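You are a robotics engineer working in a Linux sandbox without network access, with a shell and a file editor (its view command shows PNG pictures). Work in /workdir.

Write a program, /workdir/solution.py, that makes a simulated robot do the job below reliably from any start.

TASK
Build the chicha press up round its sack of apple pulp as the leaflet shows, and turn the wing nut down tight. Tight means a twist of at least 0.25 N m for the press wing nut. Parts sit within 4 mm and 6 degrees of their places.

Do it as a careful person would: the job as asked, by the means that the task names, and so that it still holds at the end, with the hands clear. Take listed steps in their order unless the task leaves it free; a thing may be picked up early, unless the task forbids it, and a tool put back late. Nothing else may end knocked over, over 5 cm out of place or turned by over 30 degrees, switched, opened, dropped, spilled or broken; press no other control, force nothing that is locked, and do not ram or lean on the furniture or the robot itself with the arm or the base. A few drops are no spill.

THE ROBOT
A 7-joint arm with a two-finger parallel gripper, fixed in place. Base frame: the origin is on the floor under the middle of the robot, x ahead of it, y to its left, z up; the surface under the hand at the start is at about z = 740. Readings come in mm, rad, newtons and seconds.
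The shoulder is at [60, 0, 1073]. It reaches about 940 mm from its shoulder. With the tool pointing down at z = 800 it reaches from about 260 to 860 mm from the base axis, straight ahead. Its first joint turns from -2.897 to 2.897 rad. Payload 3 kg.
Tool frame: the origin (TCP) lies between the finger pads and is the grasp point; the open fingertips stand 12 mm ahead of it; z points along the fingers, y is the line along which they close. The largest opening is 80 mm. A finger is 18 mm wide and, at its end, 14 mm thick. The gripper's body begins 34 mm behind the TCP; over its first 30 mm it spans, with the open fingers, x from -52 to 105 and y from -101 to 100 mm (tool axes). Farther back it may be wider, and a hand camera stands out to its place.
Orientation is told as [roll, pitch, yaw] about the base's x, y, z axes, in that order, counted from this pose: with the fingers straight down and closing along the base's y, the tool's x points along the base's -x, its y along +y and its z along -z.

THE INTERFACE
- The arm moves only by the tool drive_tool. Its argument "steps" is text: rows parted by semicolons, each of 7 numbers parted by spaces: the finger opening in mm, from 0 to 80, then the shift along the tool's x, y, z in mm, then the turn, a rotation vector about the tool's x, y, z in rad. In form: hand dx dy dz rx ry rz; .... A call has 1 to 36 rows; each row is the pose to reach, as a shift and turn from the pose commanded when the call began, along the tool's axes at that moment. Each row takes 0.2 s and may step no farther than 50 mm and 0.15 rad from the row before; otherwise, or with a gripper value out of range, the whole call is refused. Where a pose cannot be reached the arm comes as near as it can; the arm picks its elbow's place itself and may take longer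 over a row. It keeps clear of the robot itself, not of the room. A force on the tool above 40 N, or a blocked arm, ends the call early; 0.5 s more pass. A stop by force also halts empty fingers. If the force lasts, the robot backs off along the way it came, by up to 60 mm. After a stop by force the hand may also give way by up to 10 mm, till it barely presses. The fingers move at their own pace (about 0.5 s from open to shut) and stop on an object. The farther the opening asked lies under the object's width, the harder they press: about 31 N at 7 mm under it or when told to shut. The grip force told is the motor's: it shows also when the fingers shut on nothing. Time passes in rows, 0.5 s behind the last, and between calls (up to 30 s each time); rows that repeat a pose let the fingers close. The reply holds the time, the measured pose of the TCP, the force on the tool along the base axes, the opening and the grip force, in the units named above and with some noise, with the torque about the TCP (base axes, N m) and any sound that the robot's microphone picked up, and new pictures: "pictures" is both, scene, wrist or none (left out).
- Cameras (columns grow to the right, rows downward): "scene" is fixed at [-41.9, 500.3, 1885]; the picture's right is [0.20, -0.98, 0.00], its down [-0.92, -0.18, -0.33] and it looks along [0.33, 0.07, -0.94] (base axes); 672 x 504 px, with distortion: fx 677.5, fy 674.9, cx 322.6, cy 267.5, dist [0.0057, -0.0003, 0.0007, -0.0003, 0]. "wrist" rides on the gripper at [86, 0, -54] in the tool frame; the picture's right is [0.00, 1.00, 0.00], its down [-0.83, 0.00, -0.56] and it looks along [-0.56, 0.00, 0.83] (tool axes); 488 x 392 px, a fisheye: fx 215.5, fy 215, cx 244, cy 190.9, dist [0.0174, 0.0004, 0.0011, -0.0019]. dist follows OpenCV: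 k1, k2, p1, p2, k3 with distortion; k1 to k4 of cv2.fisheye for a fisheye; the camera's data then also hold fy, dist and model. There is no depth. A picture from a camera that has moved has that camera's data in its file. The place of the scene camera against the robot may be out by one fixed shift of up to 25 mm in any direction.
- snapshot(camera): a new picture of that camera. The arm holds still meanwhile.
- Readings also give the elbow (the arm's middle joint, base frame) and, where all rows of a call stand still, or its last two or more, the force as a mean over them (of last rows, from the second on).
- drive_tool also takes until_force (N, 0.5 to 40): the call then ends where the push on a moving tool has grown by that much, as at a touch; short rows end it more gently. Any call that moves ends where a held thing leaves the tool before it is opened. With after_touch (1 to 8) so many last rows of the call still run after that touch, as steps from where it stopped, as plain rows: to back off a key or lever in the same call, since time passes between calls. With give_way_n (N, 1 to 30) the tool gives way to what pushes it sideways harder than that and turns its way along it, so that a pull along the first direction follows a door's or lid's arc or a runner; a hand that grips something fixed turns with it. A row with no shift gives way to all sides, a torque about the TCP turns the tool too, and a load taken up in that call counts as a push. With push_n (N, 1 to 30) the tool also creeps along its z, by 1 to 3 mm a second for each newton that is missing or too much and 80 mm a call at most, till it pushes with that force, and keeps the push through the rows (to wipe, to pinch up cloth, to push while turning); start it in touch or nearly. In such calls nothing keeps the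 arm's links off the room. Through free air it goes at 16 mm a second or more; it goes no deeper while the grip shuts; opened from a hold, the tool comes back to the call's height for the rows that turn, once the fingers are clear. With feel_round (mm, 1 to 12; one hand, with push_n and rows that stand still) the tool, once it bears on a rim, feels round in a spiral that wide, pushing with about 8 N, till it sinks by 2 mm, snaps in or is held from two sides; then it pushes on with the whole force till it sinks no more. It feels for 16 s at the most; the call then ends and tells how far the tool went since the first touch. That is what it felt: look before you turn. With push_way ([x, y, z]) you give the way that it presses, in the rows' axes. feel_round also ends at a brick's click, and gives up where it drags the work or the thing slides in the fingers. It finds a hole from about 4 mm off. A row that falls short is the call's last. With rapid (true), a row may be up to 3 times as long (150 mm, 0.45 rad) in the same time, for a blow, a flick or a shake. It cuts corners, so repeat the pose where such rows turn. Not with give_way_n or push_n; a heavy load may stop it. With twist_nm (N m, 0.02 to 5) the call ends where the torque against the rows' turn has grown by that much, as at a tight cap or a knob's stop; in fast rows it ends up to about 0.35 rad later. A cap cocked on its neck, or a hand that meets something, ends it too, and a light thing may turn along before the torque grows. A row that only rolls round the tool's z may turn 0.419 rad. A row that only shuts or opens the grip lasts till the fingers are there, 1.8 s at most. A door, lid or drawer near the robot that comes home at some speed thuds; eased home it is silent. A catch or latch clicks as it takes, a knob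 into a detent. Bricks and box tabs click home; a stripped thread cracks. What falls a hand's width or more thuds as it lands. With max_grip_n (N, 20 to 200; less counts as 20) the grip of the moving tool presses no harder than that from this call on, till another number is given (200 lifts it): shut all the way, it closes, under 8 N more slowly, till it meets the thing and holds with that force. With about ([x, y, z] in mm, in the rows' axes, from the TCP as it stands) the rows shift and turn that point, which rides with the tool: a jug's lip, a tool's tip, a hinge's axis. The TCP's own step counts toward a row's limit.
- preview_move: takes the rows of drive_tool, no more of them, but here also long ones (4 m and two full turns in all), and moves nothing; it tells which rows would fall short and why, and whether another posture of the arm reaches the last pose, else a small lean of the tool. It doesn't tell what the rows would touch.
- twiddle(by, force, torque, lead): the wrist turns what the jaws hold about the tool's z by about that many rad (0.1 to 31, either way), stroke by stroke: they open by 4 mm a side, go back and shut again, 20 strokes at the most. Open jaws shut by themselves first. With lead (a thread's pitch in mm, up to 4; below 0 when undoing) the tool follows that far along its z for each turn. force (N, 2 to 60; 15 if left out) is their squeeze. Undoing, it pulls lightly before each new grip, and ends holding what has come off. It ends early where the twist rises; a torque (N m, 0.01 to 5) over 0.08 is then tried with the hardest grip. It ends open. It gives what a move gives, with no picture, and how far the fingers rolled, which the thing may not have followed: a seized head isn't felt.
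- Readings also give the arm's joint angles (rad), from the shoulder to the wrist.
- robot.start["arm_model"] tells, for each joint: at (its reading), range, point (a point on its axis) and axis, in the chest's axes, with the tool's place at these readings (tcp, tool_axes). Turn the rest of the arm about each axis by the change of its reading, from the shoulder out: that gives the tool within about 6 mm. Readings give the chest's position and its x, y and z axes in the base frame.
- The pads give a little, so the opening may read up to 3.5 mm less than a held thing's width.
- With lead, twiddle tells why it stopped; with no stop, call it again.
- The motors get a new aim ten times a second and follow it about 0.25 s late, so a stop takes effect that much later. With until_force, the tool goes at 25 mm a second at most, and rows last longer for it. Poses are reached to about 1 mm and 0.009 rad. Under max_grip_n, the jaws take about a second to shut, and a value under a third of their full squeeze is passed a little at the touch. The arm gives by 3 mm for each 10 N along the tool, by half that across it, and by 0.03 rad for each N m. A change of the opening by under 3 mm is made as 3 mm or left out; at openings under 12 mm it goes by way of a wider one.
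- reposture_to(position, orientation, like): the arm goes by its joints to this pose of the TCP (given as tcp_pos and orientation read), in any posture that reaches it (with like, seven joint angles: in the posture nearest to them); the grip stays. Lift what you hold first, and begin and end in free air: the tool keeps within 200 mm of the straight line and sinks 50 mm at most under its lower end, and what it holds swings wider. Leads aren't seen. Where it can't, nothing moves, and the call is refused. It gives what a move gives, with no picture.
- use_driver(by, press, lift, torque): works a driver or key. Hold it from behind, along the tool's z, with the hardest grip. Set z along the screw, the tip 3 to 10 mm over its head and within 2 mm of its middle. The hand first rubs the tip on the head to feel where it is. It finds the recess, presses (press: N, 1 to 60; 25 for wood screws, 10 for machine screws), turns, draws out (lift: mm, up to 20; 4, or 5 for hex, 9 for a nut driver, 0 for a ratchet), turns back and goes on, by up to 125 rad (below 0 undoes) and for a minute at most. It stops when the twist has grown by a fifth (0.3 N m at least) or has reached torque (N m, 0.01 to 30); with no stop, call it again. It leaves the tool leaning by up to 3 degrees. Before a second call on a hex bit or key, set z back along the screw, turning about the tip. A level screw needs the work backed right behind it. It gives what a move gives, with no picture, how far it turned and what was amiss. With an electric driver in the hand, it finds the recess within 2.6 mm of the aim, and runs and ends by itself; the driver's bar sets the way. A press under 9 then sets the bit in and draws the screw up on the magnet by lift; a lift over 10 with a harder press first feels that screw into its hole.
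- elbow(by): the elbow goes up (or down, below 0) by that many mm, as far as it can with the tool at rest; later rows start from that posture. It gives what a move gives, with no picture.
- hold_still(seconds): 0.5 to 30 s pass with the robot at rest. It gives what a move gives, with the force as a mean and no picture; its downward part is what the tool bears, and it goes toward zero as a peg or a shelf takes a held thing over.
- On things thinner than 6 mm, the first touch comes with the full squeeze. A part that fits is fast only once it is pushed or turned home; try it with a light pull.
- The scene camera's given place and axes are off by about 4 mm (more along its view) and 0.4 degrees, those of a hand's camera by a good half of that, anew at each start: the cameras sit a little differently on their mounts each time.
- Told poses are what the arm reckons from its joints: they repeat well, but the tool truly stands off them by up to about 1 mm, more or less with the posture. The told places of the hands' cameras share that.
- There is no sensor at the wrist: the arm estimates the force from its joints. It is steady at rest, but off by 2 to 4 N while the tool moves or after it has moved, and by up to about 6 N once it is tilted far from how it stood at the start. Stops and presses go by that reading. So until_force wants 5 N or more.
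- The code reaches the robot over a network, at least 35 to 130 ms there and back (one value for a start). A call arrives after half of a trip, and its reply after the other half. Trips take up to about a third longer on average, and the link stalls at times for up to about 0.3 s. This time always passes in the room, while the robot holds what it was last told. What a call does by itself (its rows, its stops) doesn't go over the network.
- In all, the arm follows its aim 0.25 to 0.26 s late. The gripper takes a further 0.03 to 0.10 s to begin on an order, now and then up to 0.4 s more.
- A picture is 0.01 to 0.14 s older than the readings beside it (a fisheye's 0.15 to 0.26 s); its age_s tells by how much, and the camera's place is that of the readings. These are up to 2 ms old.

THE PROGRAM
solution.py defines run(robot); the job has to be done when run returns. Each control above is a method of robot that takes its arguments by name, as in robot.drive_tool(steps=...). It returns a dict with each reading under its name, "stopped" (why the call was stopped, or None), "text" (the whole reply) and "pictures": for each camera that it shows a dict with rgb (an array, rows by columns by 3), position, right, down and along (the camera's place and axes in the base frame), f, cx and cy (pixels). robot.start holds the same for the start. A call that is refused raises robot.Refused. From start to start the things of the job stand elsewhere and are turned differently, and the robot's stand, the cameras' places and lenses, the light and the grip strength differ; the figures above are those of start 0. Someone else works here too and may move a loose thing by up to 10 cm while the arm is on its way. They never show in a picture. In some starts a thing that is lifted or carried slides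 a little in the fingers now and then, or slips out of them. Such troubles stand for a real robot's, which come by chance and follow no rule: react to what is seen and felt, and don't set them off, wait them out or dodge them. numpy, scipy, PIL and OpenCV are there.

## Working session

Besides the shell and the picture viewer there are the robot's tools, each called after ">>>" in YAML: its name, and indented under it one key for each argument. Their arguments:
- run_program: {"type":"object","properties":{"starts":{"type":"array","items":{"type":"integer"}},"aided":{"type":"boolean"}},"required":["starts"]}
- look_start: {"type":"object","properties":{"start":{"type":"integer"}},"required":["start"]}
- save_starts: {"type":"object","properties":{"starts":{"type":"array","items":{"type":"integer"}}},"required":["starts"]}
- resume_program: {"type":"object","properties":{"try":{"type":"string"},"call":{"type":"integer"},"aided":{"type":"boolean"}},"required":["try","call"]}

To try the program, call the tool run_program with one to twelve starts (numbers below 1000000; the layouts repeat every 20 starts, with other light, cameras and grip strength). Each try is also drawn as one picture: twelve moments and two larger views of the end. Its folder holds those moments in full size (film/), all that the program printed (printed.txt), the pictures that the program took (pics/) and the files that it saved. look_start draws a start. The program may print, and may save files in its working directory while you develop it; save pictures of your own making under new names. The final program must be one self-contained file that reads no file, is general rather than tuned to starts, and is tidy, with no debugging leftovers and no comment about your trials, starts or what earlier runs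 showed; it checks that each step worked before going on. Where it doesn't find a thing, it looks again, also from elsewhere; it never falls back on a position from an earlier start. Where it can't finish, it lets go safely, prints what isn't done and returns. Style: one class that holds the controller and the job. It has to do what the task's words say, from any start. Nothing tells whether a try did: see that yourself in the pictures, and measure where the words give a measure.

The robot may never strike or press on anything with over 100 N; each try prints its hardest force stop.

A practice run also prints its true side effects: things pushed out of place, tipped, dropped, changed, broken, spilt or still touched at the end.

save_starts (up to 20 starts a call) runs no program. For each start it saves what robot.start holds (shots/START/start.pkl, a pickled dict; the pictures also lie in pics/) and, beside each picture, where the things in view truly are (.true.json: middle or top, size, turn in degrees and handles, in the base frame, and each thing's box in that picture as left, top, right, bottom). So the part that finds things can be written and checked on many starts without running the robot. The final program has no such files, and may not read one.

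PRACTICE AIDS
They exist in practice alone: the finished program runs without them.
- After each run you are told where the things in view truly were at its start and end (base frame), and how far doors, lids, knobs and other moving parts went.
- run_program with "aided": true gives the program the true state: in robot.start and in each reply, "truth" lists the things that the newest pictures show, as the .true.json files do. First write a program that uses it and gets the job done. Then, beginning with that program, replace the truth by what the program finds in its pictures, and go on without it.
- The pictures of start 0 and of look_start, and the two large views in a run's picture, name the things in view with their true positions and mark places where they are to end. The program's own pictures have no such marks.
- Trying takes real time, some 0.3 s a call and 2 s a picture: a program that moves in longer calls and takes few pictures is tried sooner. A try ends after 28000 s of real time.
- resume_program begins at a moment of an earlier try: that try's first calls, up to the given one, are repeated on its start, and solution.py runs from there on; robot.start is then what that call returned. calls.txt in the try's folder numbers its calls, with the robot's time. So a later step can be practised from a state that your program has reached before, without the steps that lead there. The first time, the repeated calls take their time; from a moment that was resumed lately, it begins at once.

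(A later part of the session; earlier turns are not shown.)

```bash
cd /workdir && sed -n 1,280p src/50_job.py
```

```text
    # ------------------------------------------------------------------ handling parts

    def track(self, part, views):
        """Refits a part that is about to be taken."""
        before = part.pose
        self.fit(part, views, FLAT if self.lies_flat(part) else FREE / 2, (5, 3, 2, 1.5))
        if self.rating(part, views[-1:]) < 0.3 or np.linalg.norm(part.pose[1] - before[1]) > 6:
            part.pose = before
            self.forget(part)
            self.phantoms.append(part)
            raise Trouble(f'the {part.kind} is not where it was')

    def pick(self, plan):
        part, grip, views = plan.part, compose(inverse(plan.start.part), plan.start.tool), []
        part.pose = plan.start.part
        self.travel(self.above(plan.start.tool, 80), plan.start.opening)
        for rise in (28, 0):
            views.append(self.look())
            self.track(part, views)
            goal = self.above(compose(part.pose, grip), rise)
            touched = self.drive([goal, goal], 5, until_force=7)
            if touched and (rise or np.linalg.norm(self.tool[1] - goal[1]) > 2.5):
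                raise Trouble(f'the fingers met something on their way to the {part.kind}')
        if touched:
            self.drive([shifted(self.tool, Z)], 5)
        else:
            self.settle(goal)
        self.grip(part, inverse(plan.grasp.pose), plan.grasp.width)
        self.lift(goal)
        self.check_hold()

    def lift(self, pose):
        """Raises the held part from where the tool has gripped it in this pose."""
        aside = self.way_out(pose)
        way = [shifted(self.above(pose, rise), aside) for rise in ((4, 28) if aside.any() else (28,))]
        inward = self.way_in(way[-1])
        self.carry([*way, *[shifted(way[-1], inward)] * int(inward.any()), shifted(way[-1], inward + 22 * Z)], 14)

    def way_out(self, pose):
        """The shift that draws the held part out from under whatever is over it."""
        cloud = self.cloud()

        def gap(shift):
            return min(self.free_gap(shifted(self.above(pose, rise), shift), cloud) for rise in range(4, 80, 8))
        if gap(0 * X) > -1.5:
            return 0 * X
        shifts = [0 * X] + [length * turn(k * np.pi / 4 * Z) @ X for length in (15, 30, 45) for k in range(8)]
        return max(shifts, key=lambda shift: min(gap(shift), 3) - 0.03 * np.linalg.norm(shift))

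    def way_in(self, pose):
        """The shift, through free air, that takes the held part away from the table's edge."""
        cloud, centre = self.cloud(), self.middle(self.held.part)

        def is_free(shift):
            way = [shifted(pose, step) for step in (*between(0 * X, shift, 10), shift, shift + 22 * Z)]
            return self.posture(*way[-1]).strain < 3 and all(self.free_gap(step, cloud) > 6 for step in way)
        shifts = [0 * X] + [length * turn(k * np.pi / 6 * Z) @ X for length in (30, 60, 90) for k in range(12)]
        shifts.sort(key=lambda shift: 0.4 * np.linalg.norm(shift) + self.brink(centre + shift))
        return next(shift for shift in shifts if not shift.any() or is_free(shift))

    def grip(self, part, pose, width):
        """Shuts the fingers on a part that has this pose in the tool's frame."""
        before = self.asked
        self.set_opening(0)
        if not -5 < self.opening - width < 4:
            self.set_opening(before)
            raise Trouble(f'the fingers did not close on the {part.kind}')
        self.held = Record(part=part, pose=pose, width=width)

    def let_go(self, opening, rise=50):
        self.held = None
        self.set_opening(opening)
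        self.drive([self.above(self.tool, 28), self.above(self.tool, rise)], 14)

    def carry(self, poses, pace, **limits):
        if self.drive(poses, pace, **limits):
            raise Trouble(f'the {self.held.part.kind} did not get through ({self.reply["stopped"]})')

    def still_holds(self):
        return self.opening > self.held.width - 6

    def check_hold(self):
        """Finds how the held part sits in the fingers."""
        if not self.still_holds():
            raise Trouble(f'the {self.held.part.kind} slipped out of the fingers')
        part, views = self.held.part, [self.look()]
        starts, tries = [part.pose, part.pose, *self.swung_poses(part, views)], []
        for k, pose in enumerate(starts):
            part.pose = pose
            self.fit(part, views, IN_HAND, (14, 10, 7, 5, 3, 2, 1.5) if k == 1 else (4, 3, 2, 1.5), self.tool)
            match = self.match(part, views)
            edges = match.edges - (0, 0.05, 0.17)[min(k, 2)] * max(1, np.sqrt(20 / (match.amount + 1)))
            if k < 2 or match.amount > 12:
                tries.append((edges + 0.2 * match.colour, -k, edges, match.amount, part.pose))
        edges, amount, part.pose = max(tries)[2:]
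        if edges < 0.33 and amount > 12:
            self.hunt(part, views, IN_HAND * (2, 1, 2, 1, 3, 1), self.tool)
        self.held.pose = compose(inverse(self.tool), part.pose)

    def swung_poses(self, part, views):
        """The likeliest poses of a held part that has slid down and swung round between the pads."""
        (_, closing, along), pads = self.tool[0].T, self.tool[1] + 6 * self.tool[0][:, 2]
        down = unit(closing[2] * closing - Z + 0.01 * along)
        poses = [compose((turn(angle * closing), pads), shifted(part.pose, slide * down - pads))
                 for angle in np.linspace(-1.3, 1.3, 53) for slide in (0, 3, 6, 9)]
        scores = self.rate_poses(part.kind, *map(np.array, zip(*poses)), views, 150)
        return [poses[k] for k in np.argsort(-scores)[:4]]

    def tool_for(self, place, end, offset, rise, aside=0):
        """The tool's pose that has the held part so far out from its place, and so far above it."""
        return compose(shifted(end.part, offset * np.array(place.outward) + rise * Z + aside), inverse(self.held.pose))

    def insert(self, place, end):
        """Brings the held part down into a place, feeling round for the way in where it sticks."""
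        part, way = self.held.part, np.array(place.way)
        loose = self.cloud([thing for thing in self.things if thing.place or thing is self.press])
        while way[0, 1] < 125 and len(way) > 2 and self.free_gap(self.tool_for(place, end, *way[0]), loose) < 12:
            way[:-1, 1] += 20
        self.travel(self.tool_for(place, end, *way[0]))
        self.check_hold()
        if len(way) > 1:
            self.carry([self.tool_for(place, end, *step) for step in (*way, way[-1])], 5, until_force=8)
            self.check_hold()
        offset, start = way[-1]
        for aside in [0, *(turn(k * 2.4 * Z) @ place.outward * (1.2 + 0.25 * k) for k in range(8))]:
            self.settle(self.tool_for(place, end, offset, start, aside))
            self.drive([self.tool_for(place, end, offset, end.drop or -4, aside)] * 2, 2.5, until_force=7)
            rise = part.pose[1][2] - end.part[1][2]
            if rise < place.leeway:
                return
            start = rise + 3
            self.carry([shifted(self.tool, 3 * Z)], 5)
            self.check_hold()
        raise Trouble(f'the {part.kind} sticks {rise:.0f} mm above its place')

    def put(self, place):
        """Puts the held part in a place; tells whether its hold allowed that."""
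        end = self.stance_with_held(place)
        if end is None:
            return False
        part = self.held.part
        self.insert(place, end)
        if place is self.places[-1]:
            self.turn_nut()
        else:
            part.pose = end.part
        self.let_go(end.opening)
        if place.tilted:
            self.find_again(part)
        return True

    def find_again(self, part, shift=0):
        """Takes the hand off a part that has been set moving, and sees how it has come to rest."""
        self.back_off()
        self.forget(part)
        self.inspect(self.middle(part) + shift, 150)

    def set_aside(self, place):
        """Sets the held part down in the open."""
        part = self.held.part
        if not any(map(self.put, itertools.chain(self.parkings(part, place), self.tippings(part)))):
            raise Trouble(f'there is no way to set the {part.kind} down')

    def shove(self, plan):
        """Pushes a part that the fingers can't get round out into the open."""
        self.nooks.append(self.middle(plan.part))
        self.travel(self.above(plan.start, 80), 0)
        self.track(plan.part, [self.look()])
        if self.drive([self.above(plan.start, 28), plan.start], 5, until_force=7):
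            raise Trouble(f'the fingers met something beside the {plan.part.kind}')
        if self.drive([plan.end], 5, until_force=10):
            self.mishaps.append(plan.start)
            self.jams.append((self.middle(plan.part) + self.tool[1] - plan.start[1], unit(plan.shift)))
        shift = self.tool[1] - plan.start[1]
        self.drive([shifted(self.tool, -6 * unit(shift))], 5)
        self.drive([plan.start], 5, until_force=7)
        self.find_again(plan.part, shift)

    def back_off(self):
        rise = np.clip(TABLE + LOOKOUT - self.tool[1][2], 28, 110)
        self.drive([self.above(self.tool, 28), self.above(self.tool, rise)], 14)

    # ------------------------------------------------------------------ checking seats

    def seat_of(self, part, place):
        """The pose in which a part would sit in a place, turned most like it is now."""
        axes, origin = place.poses[0]
        options = axes @ self.grasps[part.kind][1]
        axes = options[(options * part.pose[0]).sum((1, 2)).argmax()]
        if part.kind in ('hoop', 'washer', 'nut'):
            axes = turn((heading(part.pose[0][:, 0]) - heading(axes[:, 0])) * Z) @ axes
        return axes, origin

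    def misfit(self, part, place):
        """How far a part is from its seat in a place, as a share of the 4 mm and 6 degrees that are allowed."""
        axes, origin = self.seat_of(part, place)
        play = PLAY.get(part.kind, 1)
        error = (self.middle(part) - axes @ part.shape.middle - origin) / (play, play, 1.25)
        return max(np.linalg.norm(error) / 4, angle_between(part.pose[0], axes) / np.radians(6))

    def shows(self, part, views):
        return self.exposure(part, views) > 0.17

    def seems_seated(self, part, views, tolerance):
        seat = part.pose
        self.fit(part, views, FREE / 2, (5, 3, 2, 1.5))
        seated = self.match(part, views).edges > 0.33 and self.misfit(part, part.place) < tolerance
        part.pose = seat
        return seated

    def is_pinned(self, part):
        """Whether a part is hidden, and kept in its place, by one that came later."""
        cover = dict(stave='hoop', plate='washer').get(part.kind)
        return any(other.kind == cover and self.from_press(other.pose[1]) < 25 for other in self.things)

    def placed_parts(self, views):
        """The parts on the press that these views can tell about."""
        return [part for part in self.things if part.place and not self.is_pinned(part) and self.shows(part, views)]

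    def unseated(self, views, tolerance):
        return [part for part in self.placed_parts(views) if not self.seems_seated(part, views, tolerance)]

    def press_views(self):
        return self.circle(self.press.pose[1] + SACK_TOP * Z, 5, 255)

    def examine(self, places, views):
        """Looks on the press for the parts that are missing, first in these places."""
        guesses = [self.thing(place.kind, place.poses[0]) for place in places if self.missing(place.kind)]
        for part in guesses:
            part.score = self.hunt(part, views, FREE)
            if part.score > 0.33 and self.place_of(part) and self.is_real(part, views):
                self.things.append(part)
        for _ in range(2):
            self.search([(kind, None) for kind in self.grasps], views, self.press.pose[1], 140, guesses)
        for part in filter(self.place_of, self.loose_parts()):
            part.place = self.place_of(part)
            part.pose = self.seat_of(part, part.place)

    def place_of(self, part):
        """The open place in which a part sits, if any."""
        places = [place for place in self.open_places() if place.kind == part.kind]
        return next((place for place in places if self.misfit(part, place) < 0.8), None)

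    def survey_press(self):
        """Settles by close views which parts sit in their places, centres them, and finds what else lies there."""
        views = self.press_views()
        for part in self.loose_parts():
            if self.from_press(self.middle(part)) < 100:
                self.forget(part)
        self.examine(self.open_places()[:1], views)
        for part in self.unseated(views, 0.8):
            self.forget(part)
            self.examine([part.place], views)
        for beyond in (1, 2, 3):
            if self.strays() or not sum(self.centre(part, views, beyond) for part in self.placed_parts(views)):
                break
            views = self.press_views()

    def check_seats(self, newest):
        """Makes sure that the newest part, and those of its kind before it, sit where they were put."""
        views, count = [self.look()], len(self.open_places())
        shown = [part for part in self.placed_parts(views) if part.kind == newest.kind]
        if (newest.kind in PLAY or not any(part is newest for part in shown)
                or not all(self.seems_seated(part, views, 0.65) for part in shown)):
            self.survey_press()
        if len(self.open_places()) > count:
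            raise Trouble(f'a {self.open_places()[0].kind} does not sit in its place')

    def centre(self, part, views, beyond):
        """Moves a part to the middle of the play that its place leaves it; tells whether that was needed."""
        if part.kind not in PLAY:
            return False
        seat, middle = part.pose, self.middle(part)
        self.fit(part, views, FLAT / 3, (7, 5, 3, 2, 1.5))
        error = self.middle(part) - middle
        needed = np.linalg.norm(error) > 2.1 or angle_between(part.pose[0], seat[0]) > 0.06
        with contextlib.suppress(Trouble):
            if needed and part.kind == 'hoop':
                self.nudge_hoop(part, unit(error), np.linalg.norm(error) + beyond)
```

```bash
cd /workdir && sed -n 281,520p src/50_job.py; cat dev_log.py
```

```text
            elif needed:
                self.shift_home(part)
        part.pose = seat
        return needed

    def nudge_hoop(self, hoop, out, distance):
        """Pushes the hoop's wall inward with the back of a finger."""
        point, cloud = hoop.pose[1] + (77.5 + 14.5 + 40) * out + (5 + TIP) * Z, self.cloud()
        starts = [(turn((heading(out) + side) * Z) @ DOWN, point + 8 * out) for side in (-np.pi / 2, np.pi / 2)]
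        costs = [self.posture(*start).strain + self.tightness(start, 80, cloud) for start in starts]
        if np.isfinite(min(costs)):
            start = starts[np.argmin(costs)]
            self.travel(self.above(start, 40), 80)
            if not self.drive([start, start], 5, until_force=7):
                self.drive([(start[0], point - distance * out)] * 2, 2, until_force=12)
            self.drive([start, self.above(start, 40)], 10)

    def shift_home(self, part):
        """Grips a part that sits a little off its place, and moves it there."""
        plan = next(self.plans(part, [part.place]), None)
        if plan is None:
            return
        start, part.pose = plan.start.tool, plan.start.part
        home = compose(self.seat_of(part, part.place), plan.grasp.pose)
        self.travel(self.above(start, 50), plan.start.opening)
        try:
            if not self.drive([self.above(start, 28), start, start], 5, until_force=7):
                self.settle(start)
                self.grip(part, inverse(plan.grasp.pose), plan.grasp.width)
                self.drive([shifted(start, 1.5 * Z), shifted(home, 1.5 * Z), home, home], 2, until_force=10)
        finally:
            self.let_go(plan.start.opening)

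    # ------------------------------------------------------------------ the wing nut

    def spin_round(self, angle, step, **limits):
        """Turns the tool clockwise round the spindle, so far in each row; tells whether it was stopped."""
        axes, arm = self.tool[0], (self.tool[1] - self.press.pose[1]) * (1, 1, 0)
        angles = np.linspace(0, angle, int(np.ceil(abs(angle) / step)) + 1)[1:37]
        return self.send([np.r_[(turn(-a * Z) @ arm - arm) @ axes, -a * axes[2]] for a in angles], **limits)

    def turn_nut(self):
        """Turns the held nut, with a light push, as far as the wrist goes; tells whether it met resistance."""
        return self.spin_round(max(self.roll_range[1] - 1.05 - self.joints[6], 0.5), 0.12, push_n=6, twist_nm=0.3)

    def find_wings(self, nut):
        """Finds how the nut is turned and how high it sits; tells by how much that turn is not the expected one."""
        views, expected = [self.look()], heading(nut.pose[0][:, 0])
        origin = np.r_[self.press.pose[1][:2], nut.pose[1][2]]
        tries = []
        for angle in expected + np.linspace(-np.pi / 2, np.pi / 2, 49):
            nut.pose = turn(angle * Z), origin
            tries.append((self.rating(nut, views), angle))
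        nut.pose = turn(max(tries)[1] * Z), origin
        self.fit(nut, views, np.array([0, 0, 2, 0, 0, 0.2]))
        if self.match(nut, views).edges < 0.3:
            raise Trouble('the wing nut does not show on the spindle')
        return abs(wrap(heading(nut.pose[0][:, 0]) - expected))

    def straddle(self, nut, opening, lead):
        """Lowers the fingers on both sides of the hub, turned so far toward the wings, with the wrist wound back."""
        azimuth = heading(nut.pose[1] - self.shoulder)
        pose = turn((azimuth + (heading(nut.pose[0][:, 0]) - lead - azimuth) % np.pi) * Z) @ DOWN, nut.pose[1] + 18 * Z
        self.travel(shifted(pose, 30 * Z), opening)
        if self.drive([pose, pose], 6, until_force=7):
            raise Trouble('the fingers met the wings of the nut')
        self.settle(pose)

    def run_down(self, nut):
        """Gives the nut a stroke by its hub, which slips in the fingers before it can be overdone."""
        self.straddle(nut, 50, 0)
        self.grip(nut, compose(inverse(self.tool), nut.pose), 36)
        resisted = self.turn_nut()
        self.let_go(50, 36)
        return resisted

    def push_wings(self, nut):
        """Pushes the wings round with open fingers, in small steps; tells whether the nut took the full twist."""
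        self.straddle(nut, 70, 0.95)
        idle, twists = self.reply['wrist_torque'][2], [0.0, 0.0]
        while min(twists[-2:]) < TWIST and len(twists) < 40 and self.joints[6] < self.roll_range[1] - 0.5:
            self.spin_round(0.04, 0.02)
            twists.append(self.reply['wrist_torque'][2] - idle)
        self.spin_round(-0.15, 0.04)
        self.let_go(70, 36)
        return min(twists[-2:]) >= TWIST

    def tighten(self, nut):
        """Runs the nut down till its strokes stall on the washer, and then turns it tight."""
        stalls, resisted = 0, False
        for _ in range(40):
            try:
                stalls = stalls + 1 if self.find_wings(nut) > 0.3 or resisted else 0
                if stalls and nut.pose[1][2] < TABLE + WASHER_TOP + min(3 + 1.5 * stalls, 7.5):
                    if self.push_wings(nut):
                        return
                    self.find_wings(nut)
                resisted = self.run_down(nut)
            except Trouble as trouble:
                print(f'Trying again: {trouble}.')
                self.let_go(max(self.asked, 50))
                self.travel(self.vantage(nut.pose[1], self.random.uniform(-1, 2.5), 270))
        raise Failure('the wing nut does not get tight')

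    # ------------------------------------------------------------------ the job

    def open_places(self):
        return [place for place in self.places if not any(thing.place is place for thing in self.things)]

    def look_for(self, kind):
        """Searches table and press for what is missing of a kind: once, or from ever new sides if there is no other."""
        for leniency in (0, 0.03, 0.06, 0.09, 0.12)[:1 if self.loose_parts(kind) else None]:
            if self.missing(kind):
                self.take_stock(self.tour(self.random.uniform(-1.5, 1.5)), leniency)
            if self.missing(kind):
                self.survey_press()
        if self.missing(kind) and not self.loose_parts(kind):
            raise Failure(f'a {kind} is nowhere to be found')

    def strays(self):
        """The loose parts that lie on the press and in the way."""
        return [part for part in self.loose_parts() if (self.from_press(self.points_on(part)) < 78).any()]

    def candidates(self, place):
        """The parts to move next: those in the way on the press, else those of the place's kind."""
        def rank(part):
            return not self.stands(part), self.from_press(self.middle(part))
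        parts = sorted(self.loose_parts(place.kind), key=rank)
        return self.strays() or [part for part in parts if not self.lying_on(part)] or [
            other for part in parts for other in self.lying_on(part)]

    def neighbours(self, parts):
        """The other loose parts near these, the nearest first."""
        def distance(other):
            return min(np.linalg.norm(self.middle(other) - self.middle(part)) for part in parts)
        return sorted((other for other in self.loose_parts() if 0 < distance(other) < 170), key=distance)

    def attempt(self, place):
        """Brings a part to a place, or at least to where it is easier to take."""
        if abs((self.reply['elbow'] - self.shoulder) @ turn(self.posture(*self.tool).joints[0] * Z) @ Y) > 60:
            self.rest_arm()
        self.clear_doubts()
        self.look_for(place.kind)
        if place not in self.open_places()[:1]:
            return
        parts = self.candidates(place)
        plan = next(self.moves(parts, place), None)
        if plan is None:
            shove = next(filter(None, (self.plan_shove(part, place) for part in parts)), None)
            if shove:
                return self.shove(shove)
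            plan = next(self.moves(self.neighbours(parts), place), None)
        if plan is None:
            self.jams.clear()
            raise Trouble(f'the {parts[0].kind} can be neither taken nor pushed free')
        self.pick(plan)
        if not self.put(plan.place):
            self.set_aside(place)
        elif plan.place is place:
            plan.part.place = place
            self.check_seats(plan.part)

    def recover(self, place):
        """After a mishap, gets the hand free and empty, and takes stock again."""
        point = np.r_[self.tool[1][:2], TABLE + 30]
        self.mishaps.append(self.tool)
        if self.held and not self.still_holds():
            self.forget(self.held.part)
            self.held = None
        self.back_off()
        if self.held:
            self.set_aside(place)
        self.rest_arm()
        if self.from_press(point) < 170:
            self.survey_press()
        self.inspect(point, 220)

    def rest_arm(self):
        """Gives the arm its usual posture, high above the table; by its joints where the tool can't lead it there."""
        goal = self.vantage(self.tool[1], np.clip(self.to_polar(self.tool, self.joints[6])[5], -1.5, 3))
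        try:
            self.travel(goal)
        except Trouble:
            self.drive([shifted(self.tool, (TABLE + LOOKOUT + 90 - self.tool[1][2]) * Z)], 14)
            if self.tool[1][2] < TABLE + LOOKOUT:
                raise
            self.reposture(shifted(goal, 90 * Z), self.posture(*shifted(goal, 90 * Z)).joints)
        self.straighten()

    def assemble(self):
        """Fills the places in their order, whatever comes in between, till the nut is on its thread; gives the nut."""
        upset = False
        while self.places[-1] in self.open_places():
            place = self.open_places()[0]
            if place.tries == 40:
                raise Failure(f'a {place.kind} could not be put in its place')
            place.limit = AWKWARD + (0 if place.kind == 'nut' else 2 * place.tries)
            place.tries += 1
            try:
                (self.recover if upset else self.attempt)(place)
                upset = False
            except (Trouble, self.robot.Refused) as trouble:
                print(f'Trying again: {trouble}.')
                upset = True
        return next(part for part in self.things if part.place is self.places[-1])

    def withdraw(self):
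        """Sets down what is still held, and takes the hand clear."""
        if self.held and self.still_holds():
            with contextlib.suppress(Trouble):
                self.back_off()
                self.set_aside(self.open_places()[0])
        if self.held:
            self.drive([shifted(self.tool, (TABLE - self.tool[1][2]) * Z)], 5, until_force=7)
            self.let_go(self.opening + 10)
        if self.tool[1][2] < TABLE + LOOKOUT - 5:
            self.back_off()

    def build(self):
        try:
            views = self.locate_press() + self.tour(0.5)
            self.calibrate(views)
            self.take_stock(views)
            self.places = self.lay_out()
            self.tighten(self.assemble())
        except (Failure, Trouble, self.robot.Refused) as trouble:
            left = ', '.join(place.kind for place in self.open_places()) if self.places else 'all'
            print(f'Giving up: {trouble}.\nNot done: the wing nut is not tight. Parts not in place: {left or "none"}.')
        else:
            amiss = {thing.kind for thing in self.open_places() + self.unseated(self.press_views(), 1)} - {'nut'}
            verdict = f'Not in place: {", ".join(amiss)}' if amiss else 'All parts are in place'
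            print(f'The wing nut is tight. {verdict}.')
        self.withdraw()


def run(robot):
    PressBuilder(robot).build()


import pickle as _pk, time as _time, traceback as _tb, os as _os
np.set_printoptions(precision=1, suppress=True, linewidth=200)
_LOG = open('log.txt', 'w')
_N = [0]
def L(*a): print(*a, file=_LOG, flush=True)
def _deg(R): return np.degrees(turn_vector(R))
def _wrap(name, before=None, after=None):
    f = getattr(PressBuilder, name)
    def g(self, *a, **k):
        st = before(self, *a, **k) if before else None
        try: r = f(self, *a, **k)
        except Trouble as e:
            L('  !!', name, e, '| call', _N[0]); raise
        if after: after(self, st, r, *a, **k)
        return r
    setattr(PressBuilder, name, g)
class _Count:
    def __init__(s, r): s.r = r; s.start = r.start; s.Refused = r.Refused; s.truth = {}
    def __getattr__(s, n):
        def f(**k):
            _N[0] += 1
            x = getattr(s.r, n)(**k)
            if x.get('truth') is not None: s.truth = x['truth']
            t = x.get('text', '')
            snd = [l for l in t.split('\n') if 'sound' in l.lower() or 'heard' in l.lower() or 'leant' in l or 'brush' in l or 'touch' in l]
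            if x.get('stopped') or snd: L('     call', _N[0], n, str(x.get('stopped'))[:70], snd, 'F', x.get('contact_force'))
            return x
        return f
def _true(self, part):
    T = getattr(self.robot, 'truth', None)
    if not T: return ''
    T = T.get('things', []) if isinstance(T, dict) else T
    m = self.middle(part); c = [t for t in T if np.linalg.norm(np.array(t['centre']) - m) < 25]
    return ' true ' + str([(t['name'][-5:], np.array(t['centre']) - m, t['yaw'], t['tilt']) for t in c])
def _dump(self, name):
    _pk.dump(dict(things=[(t.kind, t.pose, bool(t.place), t.score) for t in self.things], mount=self.mount, white=self.white, lens=self.lens,
                  shoulder=self.shoulder, roll_range=self.roll_range, seen=self.seen_on_table, call=_N[0], v=2), open(name, 'wb'))
def _stock(self): return ' '.join('%s:%d' % (k, self.missing(k)) for k in STOCK if self.missing(k)) + ' | low ' + str([(t.kind, round(float(t.score), 2), self.middle(t).round()) for t in self.loose_parts() if t.score < .6 or not self.lies_flat(t)])
_wrap('calibrate', None, lambda s, st, r, v: L('press', s.press.pose[1], round(np.degrees(heading(s.press.pose[0][:, 0])), 1), 'mount', s.mount[:3], 'call', _N[0]))
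_wrap('take_stock', None, lambda s, st, r, *a, **k: L('scanned, missing', _stock(s), 'call', _N[0], 'cpu %.0f' % _time.process_time()))
_wrap('inspect', lambda s, p, *a, **k: L(' inspect', p, 'before: missing', _stock(s)), lambda s, st, r, *a, **k: L('   -> missing', _stock(s), 'call', _N[0]))
_wrap('look', None, lambda s, st, r: setattr(s, '_view', r))
def _tilt(p): return round(np.degrees(np.arccos(min(1, -p[0][2, 2]))))
_wrap('pick', lambda s, p: (_dump(s, 'state_%04d.pkl' % _N[0]), L('PICK', p.part.kind, s.middle(p.part), 'tip %d' % np.degrees(np.arccos(p.end.part[0][2, 2].clip(-1, 1))) if p.place.tilted else '' if p.place in s.places else 'park', 'cost %.1f w%d open %d tilt %d/%d drop %.0f' % (p.cost, p.grasp.width, p.start.opening, _tilt(p.start.tool), _tilt(p.end.tool), p.end.drop), 'call', _N[0], 't', s.reply['time'], 'cpu %.0f' % _time.process_time())),
      lambda s, st, r, p: L('   held at', s.opening, 'joints', s.joints))
_wrap('track', lambda s, p, v: p.pose, lambda s, st, r, p, v: L('   track', p.pose[1] - st[1], _deg(p.pose[0] @ st[0].T), 'rate %.2f' % s.rating(p, v[-1:]), _true(s, p)))
_wrap('check_hold', lambda s: s.held.pose, lambda s, st, r: L('   hold', compose(s.held.pose, inverse(st))[1], _deg(s.held.pose[0] @ st[0].T), 'rate %.2f' % s.rating(s.held.part, [s._view]), 'call', _N[0], _true(s, s.held.part)))
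_wrap('set_opening', lambda s, w: L('   open', w, 'at', s.tool[1], 'F', s.reply['contact_force'], 'call', _N[0]) if w else None)
_wrap('put', lambda s, p: s.held.part, lambda s, st, r, p: L('   put', r, 'call', _N[0], _true(s, st)))
_wrap('check_seats', lambda s, p: _N[0], lambda s, st, r, p: L('   seated, calls', _N[0] - st, _true(s, p)))
_wrap('shove', lambda s, p: (_dump(s, 'state_%04d.pkl' % _N[0]), L('SHOVE', p.part.kind, s.middle(p.part), p.shift, 'tilt', _tilt(p.start), 'cost %.1f' % p.cost, 'call', _N[0], 'cpu %.0f' % _time.process_time())))
_wrap('recover', lambda s, p: L('RECOVER held', bool(s.held), s.opening, 'at', s.tool[1], 'call', _N[0]))
_wrap('set_aside', lambda s, p: L('  set aside', 'call', _N[0]))
_wrap('travel', None, lambda s, st, r, g, *a: L('   (posture)', s.joints - s.posture(*s.tool).joints, _N[0]) if abs(s.joints - s.posture(*s.tool).joints).max() > 0.6 else None)
_wrap('rest_arm', lambda s: _N[0], lambda s, st, r: L('   rested', s.joints, _N[0] - st) if _N[0] > st else None)
_seems = PressBuilder.seems_seated
def _seat(self, part, views, tol):
    pose, mid = part.pose, self.middle(part); fit = self.fit; out = []
    def spy(t, v, *a, **k):
        fit(t, v, *a, **k); out[:] = self.middle(t) - mid, _deg(t.pose[0] @ pose[0].T), 'edges %.2f' % self.match(t, v).edges
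    self.fit = spy
    try: r = _seems(self, part, views, tol)
    finally: del self.fit
    if not r or len(views) > 1 or part is getattr(self, '_last', None): L('   seat fit', part.kind, r, *out, _true(self, part) if len(views) > 1 else '')
    return r
PressBuilder.seems_seated = _seat
_wrap('check_seats', lambda s, p: setattr(s, '_last', p))
def _show(s, tag): L('  nut', tag, 'call', _N[0], 't', s.reply['time'], 'z %.1f' % (s.tool[1][2] - TABLE), 'yaw %.3f' % heading(-s.tool[0][:, 0]), 'q7 %.2f' % s.joints[6], 'F', s.reply['contact_force'], 'T', s.reply['wrist_torque'], 'w', s.opening)
_wrap('spin_round', None, lambda s, st, r, a, *b, **k: _show(s, 'spin %.2f %s' % (a, r)))
_wrap('find_wings', lambda s, n: n.pose, lambda s, st, r, n: L('  wings off %.2f z %.1f -> %.1f yaw %.3f' % (r, st[1][2] - TABLE, n.pose[1][2] - TABLE, heading(n.pose[0][:, 0]))))
_wrap('tighten', lambda s, n: _dump(s, 'state_%04d.pkl' % _N[0]), lambda s, st, r, n: L('TIGHT', _N[0], s.reply['time']))
_wrap('push_wings', lambda s, n: _dump(s, 'state_%04d.pkl' % _N[0]))
def _resume(robot, path):
    d = _pk.load(open(path, 'rb'))
    b = object.__new__(PressBuilder); b.robot = robot; b.shapes, b.grasps = shapes(), grasps(); b.held = None; b.random = np.random.default_rng(0)
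    b.mount, b.white, b.lens, b.shoulder, b.roll_range, b.seen_on_table = d['mount'], d['white'], d['lens'], d['shoulder'], d['roll_range'], d['seen']
    b.things = []
    for k, p, pl, sc in d['things']:
        if k == 'washer' and not d.get('v'): p = p[0], p[1] + 6 * p[0][:, 2]
        t = b.thing(k, p); t.place, t.score, t.doubtful = pl, sc, False; b.things.append(t)
        if k == 'press': b.press = t
    b.places = b.lay_out(); b.mishaps = []; b.nooks = []; b.jams = []; b.phantoms = []
    for t in b.things:
        t.place = min((q for q in b.places if q.kind == t.kind), key=lambda q: b.misfit(t, q)) if t.place else None
    _N[0] = d['call']
    b.asked = 80.0; b.note(robot.hold_still(seconds=0.5)); b.asked = min(b.opening, 80.0)
    return b
_wrap('way_out', None, lambda s, st, r, p: L('   way out', r) if r.any() else None)
_fit0 = PressBuilder.fit
def _centre(self, part, views, beyond, f=PressBuilder.centre):
    mid = self.middle(part); R = part.pose[0]
    def spy(t, v, *a, **k):
        _fit0(self, t, v, *a, **k); L('   centre', t.kind, beyond, 'off', self.middle(t) - mid, '%.1f deg' % _deg(t.pose[0] @ R.T)[2], 'call', _N[0], _true(self, t))
    self.fit = spy
    try: return f(self, part, views, beyond)
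    finally: del self.fit
PressBuilder.centre = _centre
_wrap('shift_home', lambda s, p: L('   SHIFT', p.kind, _N[0]), lambda s, st, r, p: L('   shifted', _N[0]))
_wrap('nudge_hoop', lambda s, p, *a: L('   NUDGE', _N[0]), lambda s, st, r, *a: L('   nudged', _N[0]))
_wrap('survey_press', lambda s: L(' survey press', _N[0]), lambda s, st, r: (_dump(s, 'exam_%04d.pkl' % _N[0]), L('   -> press: open', len(s.open_places()), 'missing', _stock(s), 'call', _N[0])))
_wrap('examine', None, lambda s, st, r, Q, v: L('   examine', [(q.kind, s.places.index(q), q not in s.open_places()) for q in Q], _N[0]))
_wrap('straighten', lambda s: (_N[0], s.joints - s.posture(*s.tool).joints, s.reply['time']), lambda s, st, r: L('   straight', st[1], '->', s.joints - s.posture(*s.tool).joints, 'calls', _N[0] - st[0], 'secs %.1f' % (s.reply['time'] - st[2]), 'held' if s.held else '') if _N[0] > st[0] else None)
```

>>> resume_program:
  try: "033_start158"
  call: 235
  aided: true

```text
start 158: the program ran to its end; ended at 543 s after 35 calls; force stops 0; side effects: none; picture: runs/034_start158/film.png
truly, at the start (base frame, mm): oak stave middle [322.0, 330.0, 797.0], turned 161.0 degrees; oak stave middle [638.0, 668.0, 797.0], turned -98.0 degrees; oak stave middle [581.0, 666.0, 797.0], turned 34.0 degrees; oak stave middle [340.0, 583.0, 797.0], turned 51.0 degrees; oak stave middle [347.0, 528.0, 797.0], turned 144.0 degrees; oak stave middle [399.0, 267.0, 797.0], turned -74.0 degrees; oak stave middle [313.0, 441.0, 797.0], turned 84.0 degrees; oak stave middle [341.0, 683.0, 797.0], turned -116.0 degrees; oak stave middle [415.0, 430.0, 797.0], turned -145.0 degrees; oak stave middle [669.0, 480.0, 797.0], turned -120.0 degrees; iron hoop middle [579.0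, 6.0, 749.0], turned -95.0 degrees; half plate middle [378.0, 134.0, 755.0], turned -45.0 degrees; press block middle [713.0, 54.0, 762.0], turned -25.0 degrees; half plate middle [347.0, -66.0, 755.0], turned -51.0 degrees; press block middle [742.0, 296.0, 762.0], turned -110.0 degrees; thrust washer middle [586.0, 146.0, 746.0], turned -115.0 degrees
truly, at the end (base frame, mm): oak stave middle [582.0, 357.0, 847.0], turned -54.0 degrees; oak stave middle [660.0, 549.0, 745.0], turned -163.0 degrees; oak stave middle [467.0, 320.0, 847.0], turned -91.0 degrees; oak stave middle [479.0, 357.0, 847.0], turned -126.0 degrees; oak stave middle [510.0, 380.0, 847.0], turned 18.0 degrees; oak stave middle [581.0, 283.0, 847.0], turned -126.0 degrees; oak stave middle [549.0, 380.0, 847.0], turned 162.0 degrees; oak stave middle [594.0, 320.0, 847.0], turned 90.0 degrees; iron hoop middle [579.0, 6.0, 749.0], turned -95.0 degrees; half plate middle [378.0, 134.0, 755.0], turned -45.0 degrees; press block middle [713.0, 54.0, 762.0], turned -25.0 degrees; press block middle [742.0, 296.0, 762.0], turned -110.0 degrees; thrust washer middle [586.0, 146.0, 746.0], turned -115.0 degrees; stave rack middle [496.0, 512.0, 753.0], turned -92.0 degrees; stave rack middle [498.0, 610.0, 753.0], turned -90.0 degrees; leaflet middle [845.0, 623.0, 873.0], turned -98.0 degrees
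```

```bash
cd /workdir && cat runs/034_start158/log.txt; cat runs/034_start158/printed.txt; ls runs/034_start158/pics | tail
```

```text
plan 14.517802830259322 [-0.  -0.6  0. ] 0.8
before ([666.0, 619.0, 745.0], -173.0, 90)
touch False [ 0.2  0.4 -0.6] [0.5, -0.2, 2.8]
pressed [-0.3, -0.2, 5.9] [0.  0.  1.5]
dragged [0.5, 2.2, 6.9] [  5.2 -33.8   1.5]
after ([671.0, 585.0, 745.0], -173.0, 90)
plan 4.39599981010126 [-0.  -0.6  0. ] 0
before ([671.0, 585.0, 745.0], -173.0, 90)
touch False [-0.4  0.3 -0.7] [-0.6, -0.4, 3.9]
pressed [-1.3, -0.8, 7.5] [0.4 0.5 2.5]
dragged [0.4, 1.4, 10.3] [  4.3 -33.1   2.4]
after ([676.0, 550.0, 745.0], -173.0, 90)
plan 26.944814121465967 [-0.  -0.6  0. ] -0.8
before ([676.0, 550.0, 745.0], -173.0, 90)
touch False [-0.7  0.3 -0.7] [0.5, -0.1, 3.2]
pressed [-0.4, 0.0, 6.5] [0.9 0.2 1.9]
dragged [-1.0, -2.6, 8.4] [16.5 -1.   1.9]
after ([692.0, 549.0, 745.0], -173.0, 90)
plan 1.4045770084642353 [-0.  -0.6  0. ] 0
   straight [ 0.1  0.  -0.2  0.   0.3 -0.1 -0.1] -> [-0.  -0.   0.1  0.   0.1 -0.  -0. ] calls 1 secs 1.1 
before ([692.0, 549.0, 745.0], -173.0, 90)
touch False [ 0.7  0.5 -0.5] [-1.2, -0.1, 3.8]
pressed [-1.5, -1.0, 5.8] [0.1 0.1 1. ]
dragged [2.3, -0.6, 5.8] [-33.2  -0.3   0.7]
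after ([660.0, 549.0, 745.0], -163.0, 90)
291_wrist.json
291_wrist.png
294_wrist.json
294_wrist.png
299_wrist.json
299_wrist.png
303_wrist.json
303_wrist.png
309_wrist.json
309_wrist.png
```

```bash
cd /workdir && cat src/45_survey.py; cat off.py
```

```text
    # ------------------------------------------------------------------ looking round

    def vantage(self, point, spin, height=LOOKOUT):
        """A tool pose with a point in the camera's view, at this height above the table or as low as there is room."""
        facing, cloud = turn((heading(point - self.shoulder) + spin) * Z), self.cloud()
        for level in TABLE + np.r_[np.arange(height, LOOKOUT, 25), LOOKOUT]:
            ahead = self.lens[1][0] - 0.45 * (level - self.lens[1][2] - point[2])
            pose = facing @ DOWN, np.r_[point[:2], level] + ahead * facing[:, 0]
            pose = self.within_reach(self.to_polar(pose, -spin), 300, 670)
            if min(self.room(pose, 80, cloud)) > 20:
                break
        return pose

    def visit(self, poses):
        """Views from these poses, or from as near to them as the arm gets."""
        views = []
        for pose in poses:
            with contextlib.suppress(Trouble):
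                self.travel(pose, 80)
            views.append(self.look())
        return views

    def circle(self, point, count, height=LOOKOUT):
        """Views of a point from all sides."""
        spins = np.linspace(-1.6, 3.1, count) + self.random.uniform(-0.2, 0.2)
        spins = spins if self.joints[6] > -0.8 else spins[::-1]
        return self.visit([self.vantage(point, spin, height) for spin in spins])

    def locate_press(self):
        """Finds the press, and gives the views that show it."""
        pictures = self.robot.start['pictures']
        views = [self.make_view(pictures['wrist'], self.tool), self.make_view(pictures['scene'])]
        self.balance_white(views[:1], self.tool[1])
        cells = self.grid(self.shoulder, 900, 10) + TABLE * Z
        hints = sorted((self.spot_press([view], cells) for view in views), key=lambda hint: -hint[0])
        ring = [np.r_[self.shoulder[:2], TABLE] + turn(azimuth * Z) @ X * 500 for azimuth in (0, 0.7, 1.4, -0.7, -1.4)]
        for point in [point for score, point in hints if score > 0] + ring:
            views = self.visit([self.vantage(point, 0)])
            self.balance_white(views, point)
            score, point = self.spot_press(views, self.grid(point, 400, 8) + TABLE * Z)
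            if score > 0.25:
                views += self.circle(point + 80 * Z, 6)
                self.balance_white(views, point)
                self.press = self.find_press(views, point)
                if self.press:
                    self.things.append(self.press)
                    return views
        raise Failure('the press was not found')

    def round_press(self):
        """Points just above the table, on a way round the press."""
        side = [(-120, 230), (-120, 430), (130, 430), (150, 230)]
        spots = [*side, (190, 0), *((x, -y) for x, y in side[::-1])]
        return np.c_[spots, np.full(len(spots), 30)] @ self.press.pose[0].T + self.press.pose[1]

    def tour(self, twist):
        return self.visit([self.vantage(point, twist * (-1) ** k) for k, point in enumerate(self.round_press())])

    def take_stock(self, views, leniency=0.0):
        """Finds what lies on the table, with a closer look wherever these views leave doubt."""
        self.review(views, self.press.pose[1], np.inf)
        for upright, kind in itertools.product((True, False), STOCK):
            rests = self.shapes[kind].rests[:1] if upright else self.shapes[kind].rests[1:]
            self.search([(kind, rest) for rest in rests], views, self.press.pose[1], 600, sure=0.4 - leniency)
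        self.clear_doubts(leniency)
        for point in [*self.unexplained(views), *self.random.permutation(self.round_press())[:3]]:
            if any(self.missing(kind) for kind in self.grasps):
                self.inspect(point, 170, leniency)
        self.seen_on_table += [self.middle(t)[:2] for t in self.things if t.kind != 'leaflet']

    def clear_doubts(self, leniency=0.0):
        for part in self.loose_parts():
            if part.doubtful and self.knows(part):
                self.inspect(self.middle(part), 130, leniency)

    def inspect(self, point, radius, leniency=0.0):
        """Takes a close look at a place, and settles what lies there."""
        def distance(thing):
            return np.linalg.norm((self.middle(thing) - point)[:2])
        views, guesses = self.circle(point, 4, 150), []
        for rack in self.things:
            if rack.kind == 'rack' and distance(rack) < 160 and self.rating(rack, views) < 0.6:
                self.hunt(rack, views, FLAT)
        for part in [part for part in self.loose_parts() if distance(part) < 65]:
            self.refit(part, views)
            part.score = self.rating(part, views)
            if part.score < 0.65 and self.from_press(self.middle(part)) > 100:
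                guesses.append(part)
                self.forget(part)
        self.review(views, point, radius)
        for _ in range(2):
            ways = [(kind, rest) for kind in self.grasps for rest in (*self.shapes[kind].rests, None)]
            self.search(ways, views, point, radius, guesses, 0.48 - leniency)
        for part in self.loose_parts():
            part.doubtful &= distance(part) >= 65

    def unexplained(self, views):
        """The middles of the largest patches that have the colour of a missing part."""
        self.shade(views)
        colours = {self.shapes[kind].colour for kind in self.grasps if self.missing(kind)} - {NEUTRAL}
        found = [self.loose_colour(views, colour, self.press.pose[1], 600, (8, 20, 40), 8) for colour in colours]
        points = np.vstack([np.zeros((0, 3)), *found])
        points = points[self.from_edge(points) > -30]
        patches = []
        while len(points) and len(patches) < 4:
            members = max(cKDTree(points).query_ball_point(points, 45), key=len)
            if len(members) < 8:
                break
            patches.append(points[members].mean(0))
            points = points[np.linalg.norm(points - patches[-1], axis=1) > 90]
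        return patches

    def from_edge(self, points):
        """How far points lie inside the work area."""
        return (WORK_AREA - abs((points - self.press.pose[1]) @ self.press.pose[0])[..., :2]).min(-1)

    def brink(self, points):
        """How far points lie in the margin along the table's front edge."""
        return np.maximum((points - self.press.pose[1]) @ self.press.pose[0][:, 0] - WORK_AREA[0] + MARGIN, 0)

    def review(self, views, point, radius):
        """Forgets the loose parts round a point that these views show to be gone; those farther off are in doubt."""
        for part in self.loose_parts():
            middle = self.middle(part)
            near = [v for v in self.nearest_views(views, middle, 4) if np.linalg.norm(v.position - middle) < 450]
            if near and self.is_gone(part, near):
                part.doubtful = True
                if np.linalg.norm((middle - point)[:2]) < radius:
                    self.forget(part)

    def is_gone(self, thing, views):
        if self.exposure(thing, views) < 0.17 or self.rating(thing, views) > 0.25:
            return False
        pose = thing.pose
        self.fit(thing, views, FLAT / 2, (6, 4, 3, 2))
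        gone, thing.pose = self.rating(thing, views) < 0.25, pose
        return gone

    def knows(self, thing):
        return any(t is thing for t in self.things)

    def forget(self, thing):
        self.things = [t for t in self.things if t is not thing]

    def loose_parts(self, kind=None):
        return [t for t in self.things if t.kind in ([kind] if kind else self.grasps)
                and not t.place and not (self.held and t is self.held.part)]

    @staticmethod
    def overturned(thing):
        return bool(thing.shape.mirror) and thing.pose[0][2, 2] < 0

    def lies_flat(self, thing):
        heights = thing.shape.cloud @ thing.pose[0][2] + thing.pose[1][2]
        return abs(thing.pose[0][2]).max() > 0.9999 and abs(heights.min() - TABLE) < 0.5
import subprocess,importlib,sys
import os
if not os.environ.get('NOBUILD'): subprocess.run(['bash','/workdir/build.sh','/workdir/sol_off.py'],cwd='/workdir')
import sol_off as S
from sol_off import *
import cam,pickle,glob,time
from cam import save
np.set_printoptions(precision=2,suppress=True,linewidth=170)
SH=S.shapes()
def blank():
    b=object.__new__(S.PressBuilder); b.shapes=SH; b.held=None; b.lens=(np.array([[0,1,0],[-.827,0,-.5623],[-.5623,0,.827]]).T,np.array([85.8,0,-53.9])); b.opening=80.; b.mount=np.zeros(6); b.white=np.array([-.04,-.05]); b.things=[]; b.mishaps=[]; b.nooks=[]; b.jams=[]; b.phantoms=[]; b.views=[]; b.random=np.random.default_rng(0); return b
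def tool_of(c):
    A=cam.axes(c); M=np.array([[0,1,0],[-.827,0,-.5623],[-.5623,0,.827]]); R=A.T@M
    return R,np.array(c['position'])-R@[85.8,0,-53.9]
def views_of(b,d): return [b.make_view(c,tool_of(c)) for c in (cam.loadpic(f) for f in sorted(glob.glob(f'/workdir/runs/{d}/pics/*wrist.png')))]
def draw(b,v,things,box=None,k=2,blind=False,r=1):
    x,y,w,h=box or (0,0,v.rgb.shape[1],v.rgb.shape[0]); x=max(0,min(x,v.rgb.shape[1]-w)); y=max(0,min(y,v.rgb.shape[0]-h))
    im=v.rgb.copy()
    if blind: im[v.blind>0]//=2
    im=cv2.resize(im[y:y+h,x:x+w],None,fx=k,fy=k,interpolation=cv2.INTER_CUBIC); im=np.clip((im/255.)**.7*280,0,255).astype(np.uint8)
    for t in things:
        for u,w_ in b.visible_edges(v,t)[1]: cv2.circle(im,(int(((u-x+.5)*k-.5)*8),int(((w_-y+.5)*k-.5)*8)),int(8*r),(0,255,255),-1,cv2.LINE_AA,3)
    return im
def zoom(b,v,t,w=130,h=100,k=4):
    u=b.project(v,t.shape.cloud.mean(0)@t.pose[0].T+t.pose[1]).astype(int); return draw(b,v,[t],(u[0]-w//2,u[1]-h//2,w,h),k)
def sheet(ims,n,name='a.png'):
    ims=list(ims)+[ims[0]*0]*(-len(ims)%n); save(name,np.vstack([np.hstack(ims[k:k+n]) for k in range(0,len(ims),n)]))
KIND={'oak stave':'stave','press block':'block','half plate':'plate','iron hoop':'hoop','thrust washer':'washer','press wing nut':'nut'}
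def true_things(b,T):
    out=[]
    for t in T:
        k=KIND.get(t['name'])
        if not k or t['tilt']: continue
        R=turn(np.radians(t['yaw'])*Z); c=np.array(t['centre'],float); z=t['foot_top_z'][0]
        c[2]=z+{'stave':57.5,'block':22.5,'washer':6}.get(k,0)
        if k=='plate': c-=R@Y*28
        out.append(b.thing(k,(R,c)))
    return out
def survey_dir(i):
    return '005_start17' if i==17 else sorted(d.split('/')[-1] for d in glob.glob(f'/workdir/runs/01[01]_start{i}'))[-1]
def survey(i):
    b=blank(); s=cam.start(i); b.shoulder=np.array([60,0,1073.]); b.roll_range=[-3.648,2.077]; b.views=views_of(b,survey_dir(i)); b.balance_white(b.views[1:4],b.views[2].tool[1]); 
    for v in b.views: b.update_view(v)
    return b
GR=S.grasps()
def scene(i):
    """true upright parts + detected rest"""
    b=blank(); b.grasps=GR; b.shoulder=np.array([60,0,1073.]); b.roll_range=[-3.648,2.077]
    _,T=pickle.load(open(f'/workdir/v/s{i}.pkl','rb')); tr=cam.truth(i); b.things=true_things(b,tr)
    for k,p in T:
        x=b.thing(k,p)
        if k in('press','rack','leaflet','nut') or k=='stave' and abs(p[0][2,2])<.95: b.things.append(x)
        if k=='press': b.press=x
    b.seen_on_table=[b.middle(t)[:2] for t in b.things if t.kind!='leaflet']; b.places=b.lay_out()
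    return b
def load(d,state=None):
    f=sorted(glob.glob(f'/workdir/runs/{d}/state_*.pkl')); f=f[0] if state is None else (f[state] if isinstance(state,int) else glob.glob(f'/workdir/runs/{d}/*_{state}.pkl')[0])
    st=pickle.load(open(f,'rb')); b=blank(); b.grasps=GR
    b.mount,b.white,b.lens,b.shoulder,b.roll_range,b.seen_on_table=st['mount'],st['white'],st['lens'],st['shoulder'],st['roll_range'],st['seen']
    for k,p,pl,sc in st['things']:
        if k=='washer' and not st.get('v'): p=p[0],p[1]+6*p[0][:,2]
        t=b.thing(k,p); t.place,t.score,t.doubtful=pl,sc,False; b.things.append(t)
        if k=='press': b.press=t
    b.places=b.lay_out()
    for t in b.things: t.place=min((q for q in b.places if q.kind==t.kind),key=lambda q:b.misfit(t,q)) if t.place else None
    return b
def pics(d): return sorted(glob.glob(f'/workdir/runs/{d}/pics/*wrist.png'),key=lambda f:int(f.split('/')[-1].split('_')[0]))
def view(b,f,opening=80.):
    c=cam.loadpic(f); b.opening=opening; return b.make_view(c,compose(camera_pose(c),inverse(b.lens)))
def top(b,size=260,k=.75,label=''):
    P=b.press.pose; n=int(2*size*k); im=np.full((n,n,3),235,np.uint8)
    col=dict(press=(200,60,60),rack=(200,200,150),stave=(210,140,20),block=(120,50,20),plate=(230,190,60),hoop=(50,50,50),washer=(90,120,200),nut=(255,0,120),leaflet=(180,180,180))
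    f=lambda p:(int(n/2+p[1]*k),int(n/2+p[0]*k))
    pts=[(p[2],f(p),col[t.kind]) for t in b.things for p in ((t.shape.cloud@t.pose[0].T+t.pose[1])-P[1])@P[0]]
    for z,q,c in sorted(pts): cv2.circle(im,q,2,tuple(int(x*(1-z/400)) for x in c),-1)
    s=(b.shoulder-P[1])@P[0]; cv2.line(im,f(unit(s*[1,1,0])*200),f(unit(s*[1,1,0])*260),(0,160,0),2); cv2.putText(im,label,(5,20),0,.6,(0,0,0),2); cv2.rectangle(im,(0,0),(n-1,n-1),(0,0,0))
    return im
def pic_of(d,call):
    """picture file taken by this call (a snapshot)"""
    n=[int(l.split()[0]) for l in open(f'/workdir/runs/{d}/calls.txt') if l.split()[-1]=='snapshot']
    f=pics(d); f=f[len(f)-len(n):] if len(f)>=len(n) else f
    return f[n.index(call)-len(n)]
from scipy.spatial import ConvexHull
_HULL={}
def hull_com(kind):
    if kind not in _HULL:
        f=SH[kind]; g=np.random.default_rng(0).uniform(f.cloud.min(0),f.cloud.max(0),(200000,3)); g=g[np.min([gap_to(s,g) for s in f.solids],0)<0]
        c=np.vstack([outline(s,1.5)[0][:,:3] for s in f.solids]); _HULL[kind]=c[ConvexHull(c).vertices]-g.mean(0),g.mean(0)
    return _HULL[kind]
def topple(kind,pose):
    """quasi-static rest on the table"""
    h,com=hull_com(kind); R=pose[0]; at=R@com+pose[1]; rg=np.random.default_rng(0)
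    for step in (.03,)*120+(.01,)*30+(.002,)*40+(.0004,)*30:
        a=rg.uniform(0,6.3)+np.arange(48)*np.pi/24; T=np.concatenate([[R],turn(step*np.c_[np.cos(a),np.sin(a),0*a])@R]); R=T[(-(T[:,2]@h.T).min(1)).argmin()]
    k=abs(R[2]).argmax()
    if abs(R[2,k])>.9995: R=turn(np.cross(R[:,k]*np.sign(R[2,k]),Z))@R
    return R,np.r_[(at-R@com)[:2],TABLE-(h@R[2]).min()-R[2]@com]
tl=lambda p: np.degrees(np.arccos(min(1,-p[0][2,2])))
ptl=lambda p: np.degrees(np.arccos(np.clip(p[0][2,2],-1,1)))
def ladder(b,pl,out,n_max=6):
    b.take_stock=b.tour=lambda *k:None
    for n in range(n_max):
        parts=b.candidates(pl); pl.limit=AWKWARD+(0 if pl.kind=='nut' else 2*n)
        if not parts: out.append(pl.kind+':none'); return False
        t1=time.time(); p=next(b.moves(parts,pl),None)
        if p is None:
            s=next(filter(None,(b.plan_shove(x,pl) for x in parts)),None)
            if s:
                x=s.part; out.append('%s SHOVE(%s tilt %d %.0fs)'%(x.kind,(s.shift@b.press.pose[0])[:2].round(),tl(s.start),time.time()-t1)); b.nooks.append(b.middle(x)); x.pose=shifted(x.pose,s.shift); continue
            p=next(b.moves(b.neighbours(parts),pl),None)
        if p is None: x=parts[0]; out.append(x.kind+' STUCK'); x.pose=pl.poses[0]; x.place=pl; return False
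        x=p.part; x.pose=p.end.part
        if p.place is pl:
            x.place=pl; out.append('%s%.0f(t%d w%d d%.0f)'%(pl.kind[0],p.cost,tl(p.end.tool),p.grasp.width,p.end.drop) if p.cost>8 or n else 'f' if p.grasp.width==11 else '%.0f'%p.end.drop); return True
        lv='L' if p.start.opening-p.grasp.width>14 else ''
        if p.place.tilted:
            x.pose=topple(x.kind,x.pose); out.append('%s TIP%s(%.0f w%d t%d,%d %d->%d %.0fs)'%(x.kind,lv,p.cost,p.grasp.width,tl(p.start.tool),tl(p.end.tool),ptl(p.end.part),ptl(x.pose),time.time()-t1))
        else: out.append('%s PARK%s(%.0f w%d t%d,%d z%.0f %.0fs)'%(x.kind,lv,p.cost,p.grasp.width,tl(p.start.tool),tl(p.end.tool),abs(x.pose[0][2,2]),time.time()-t1))
    out.append('LOOP'); x.pose=pl.poses[0]; x.place=pl
    return False
```

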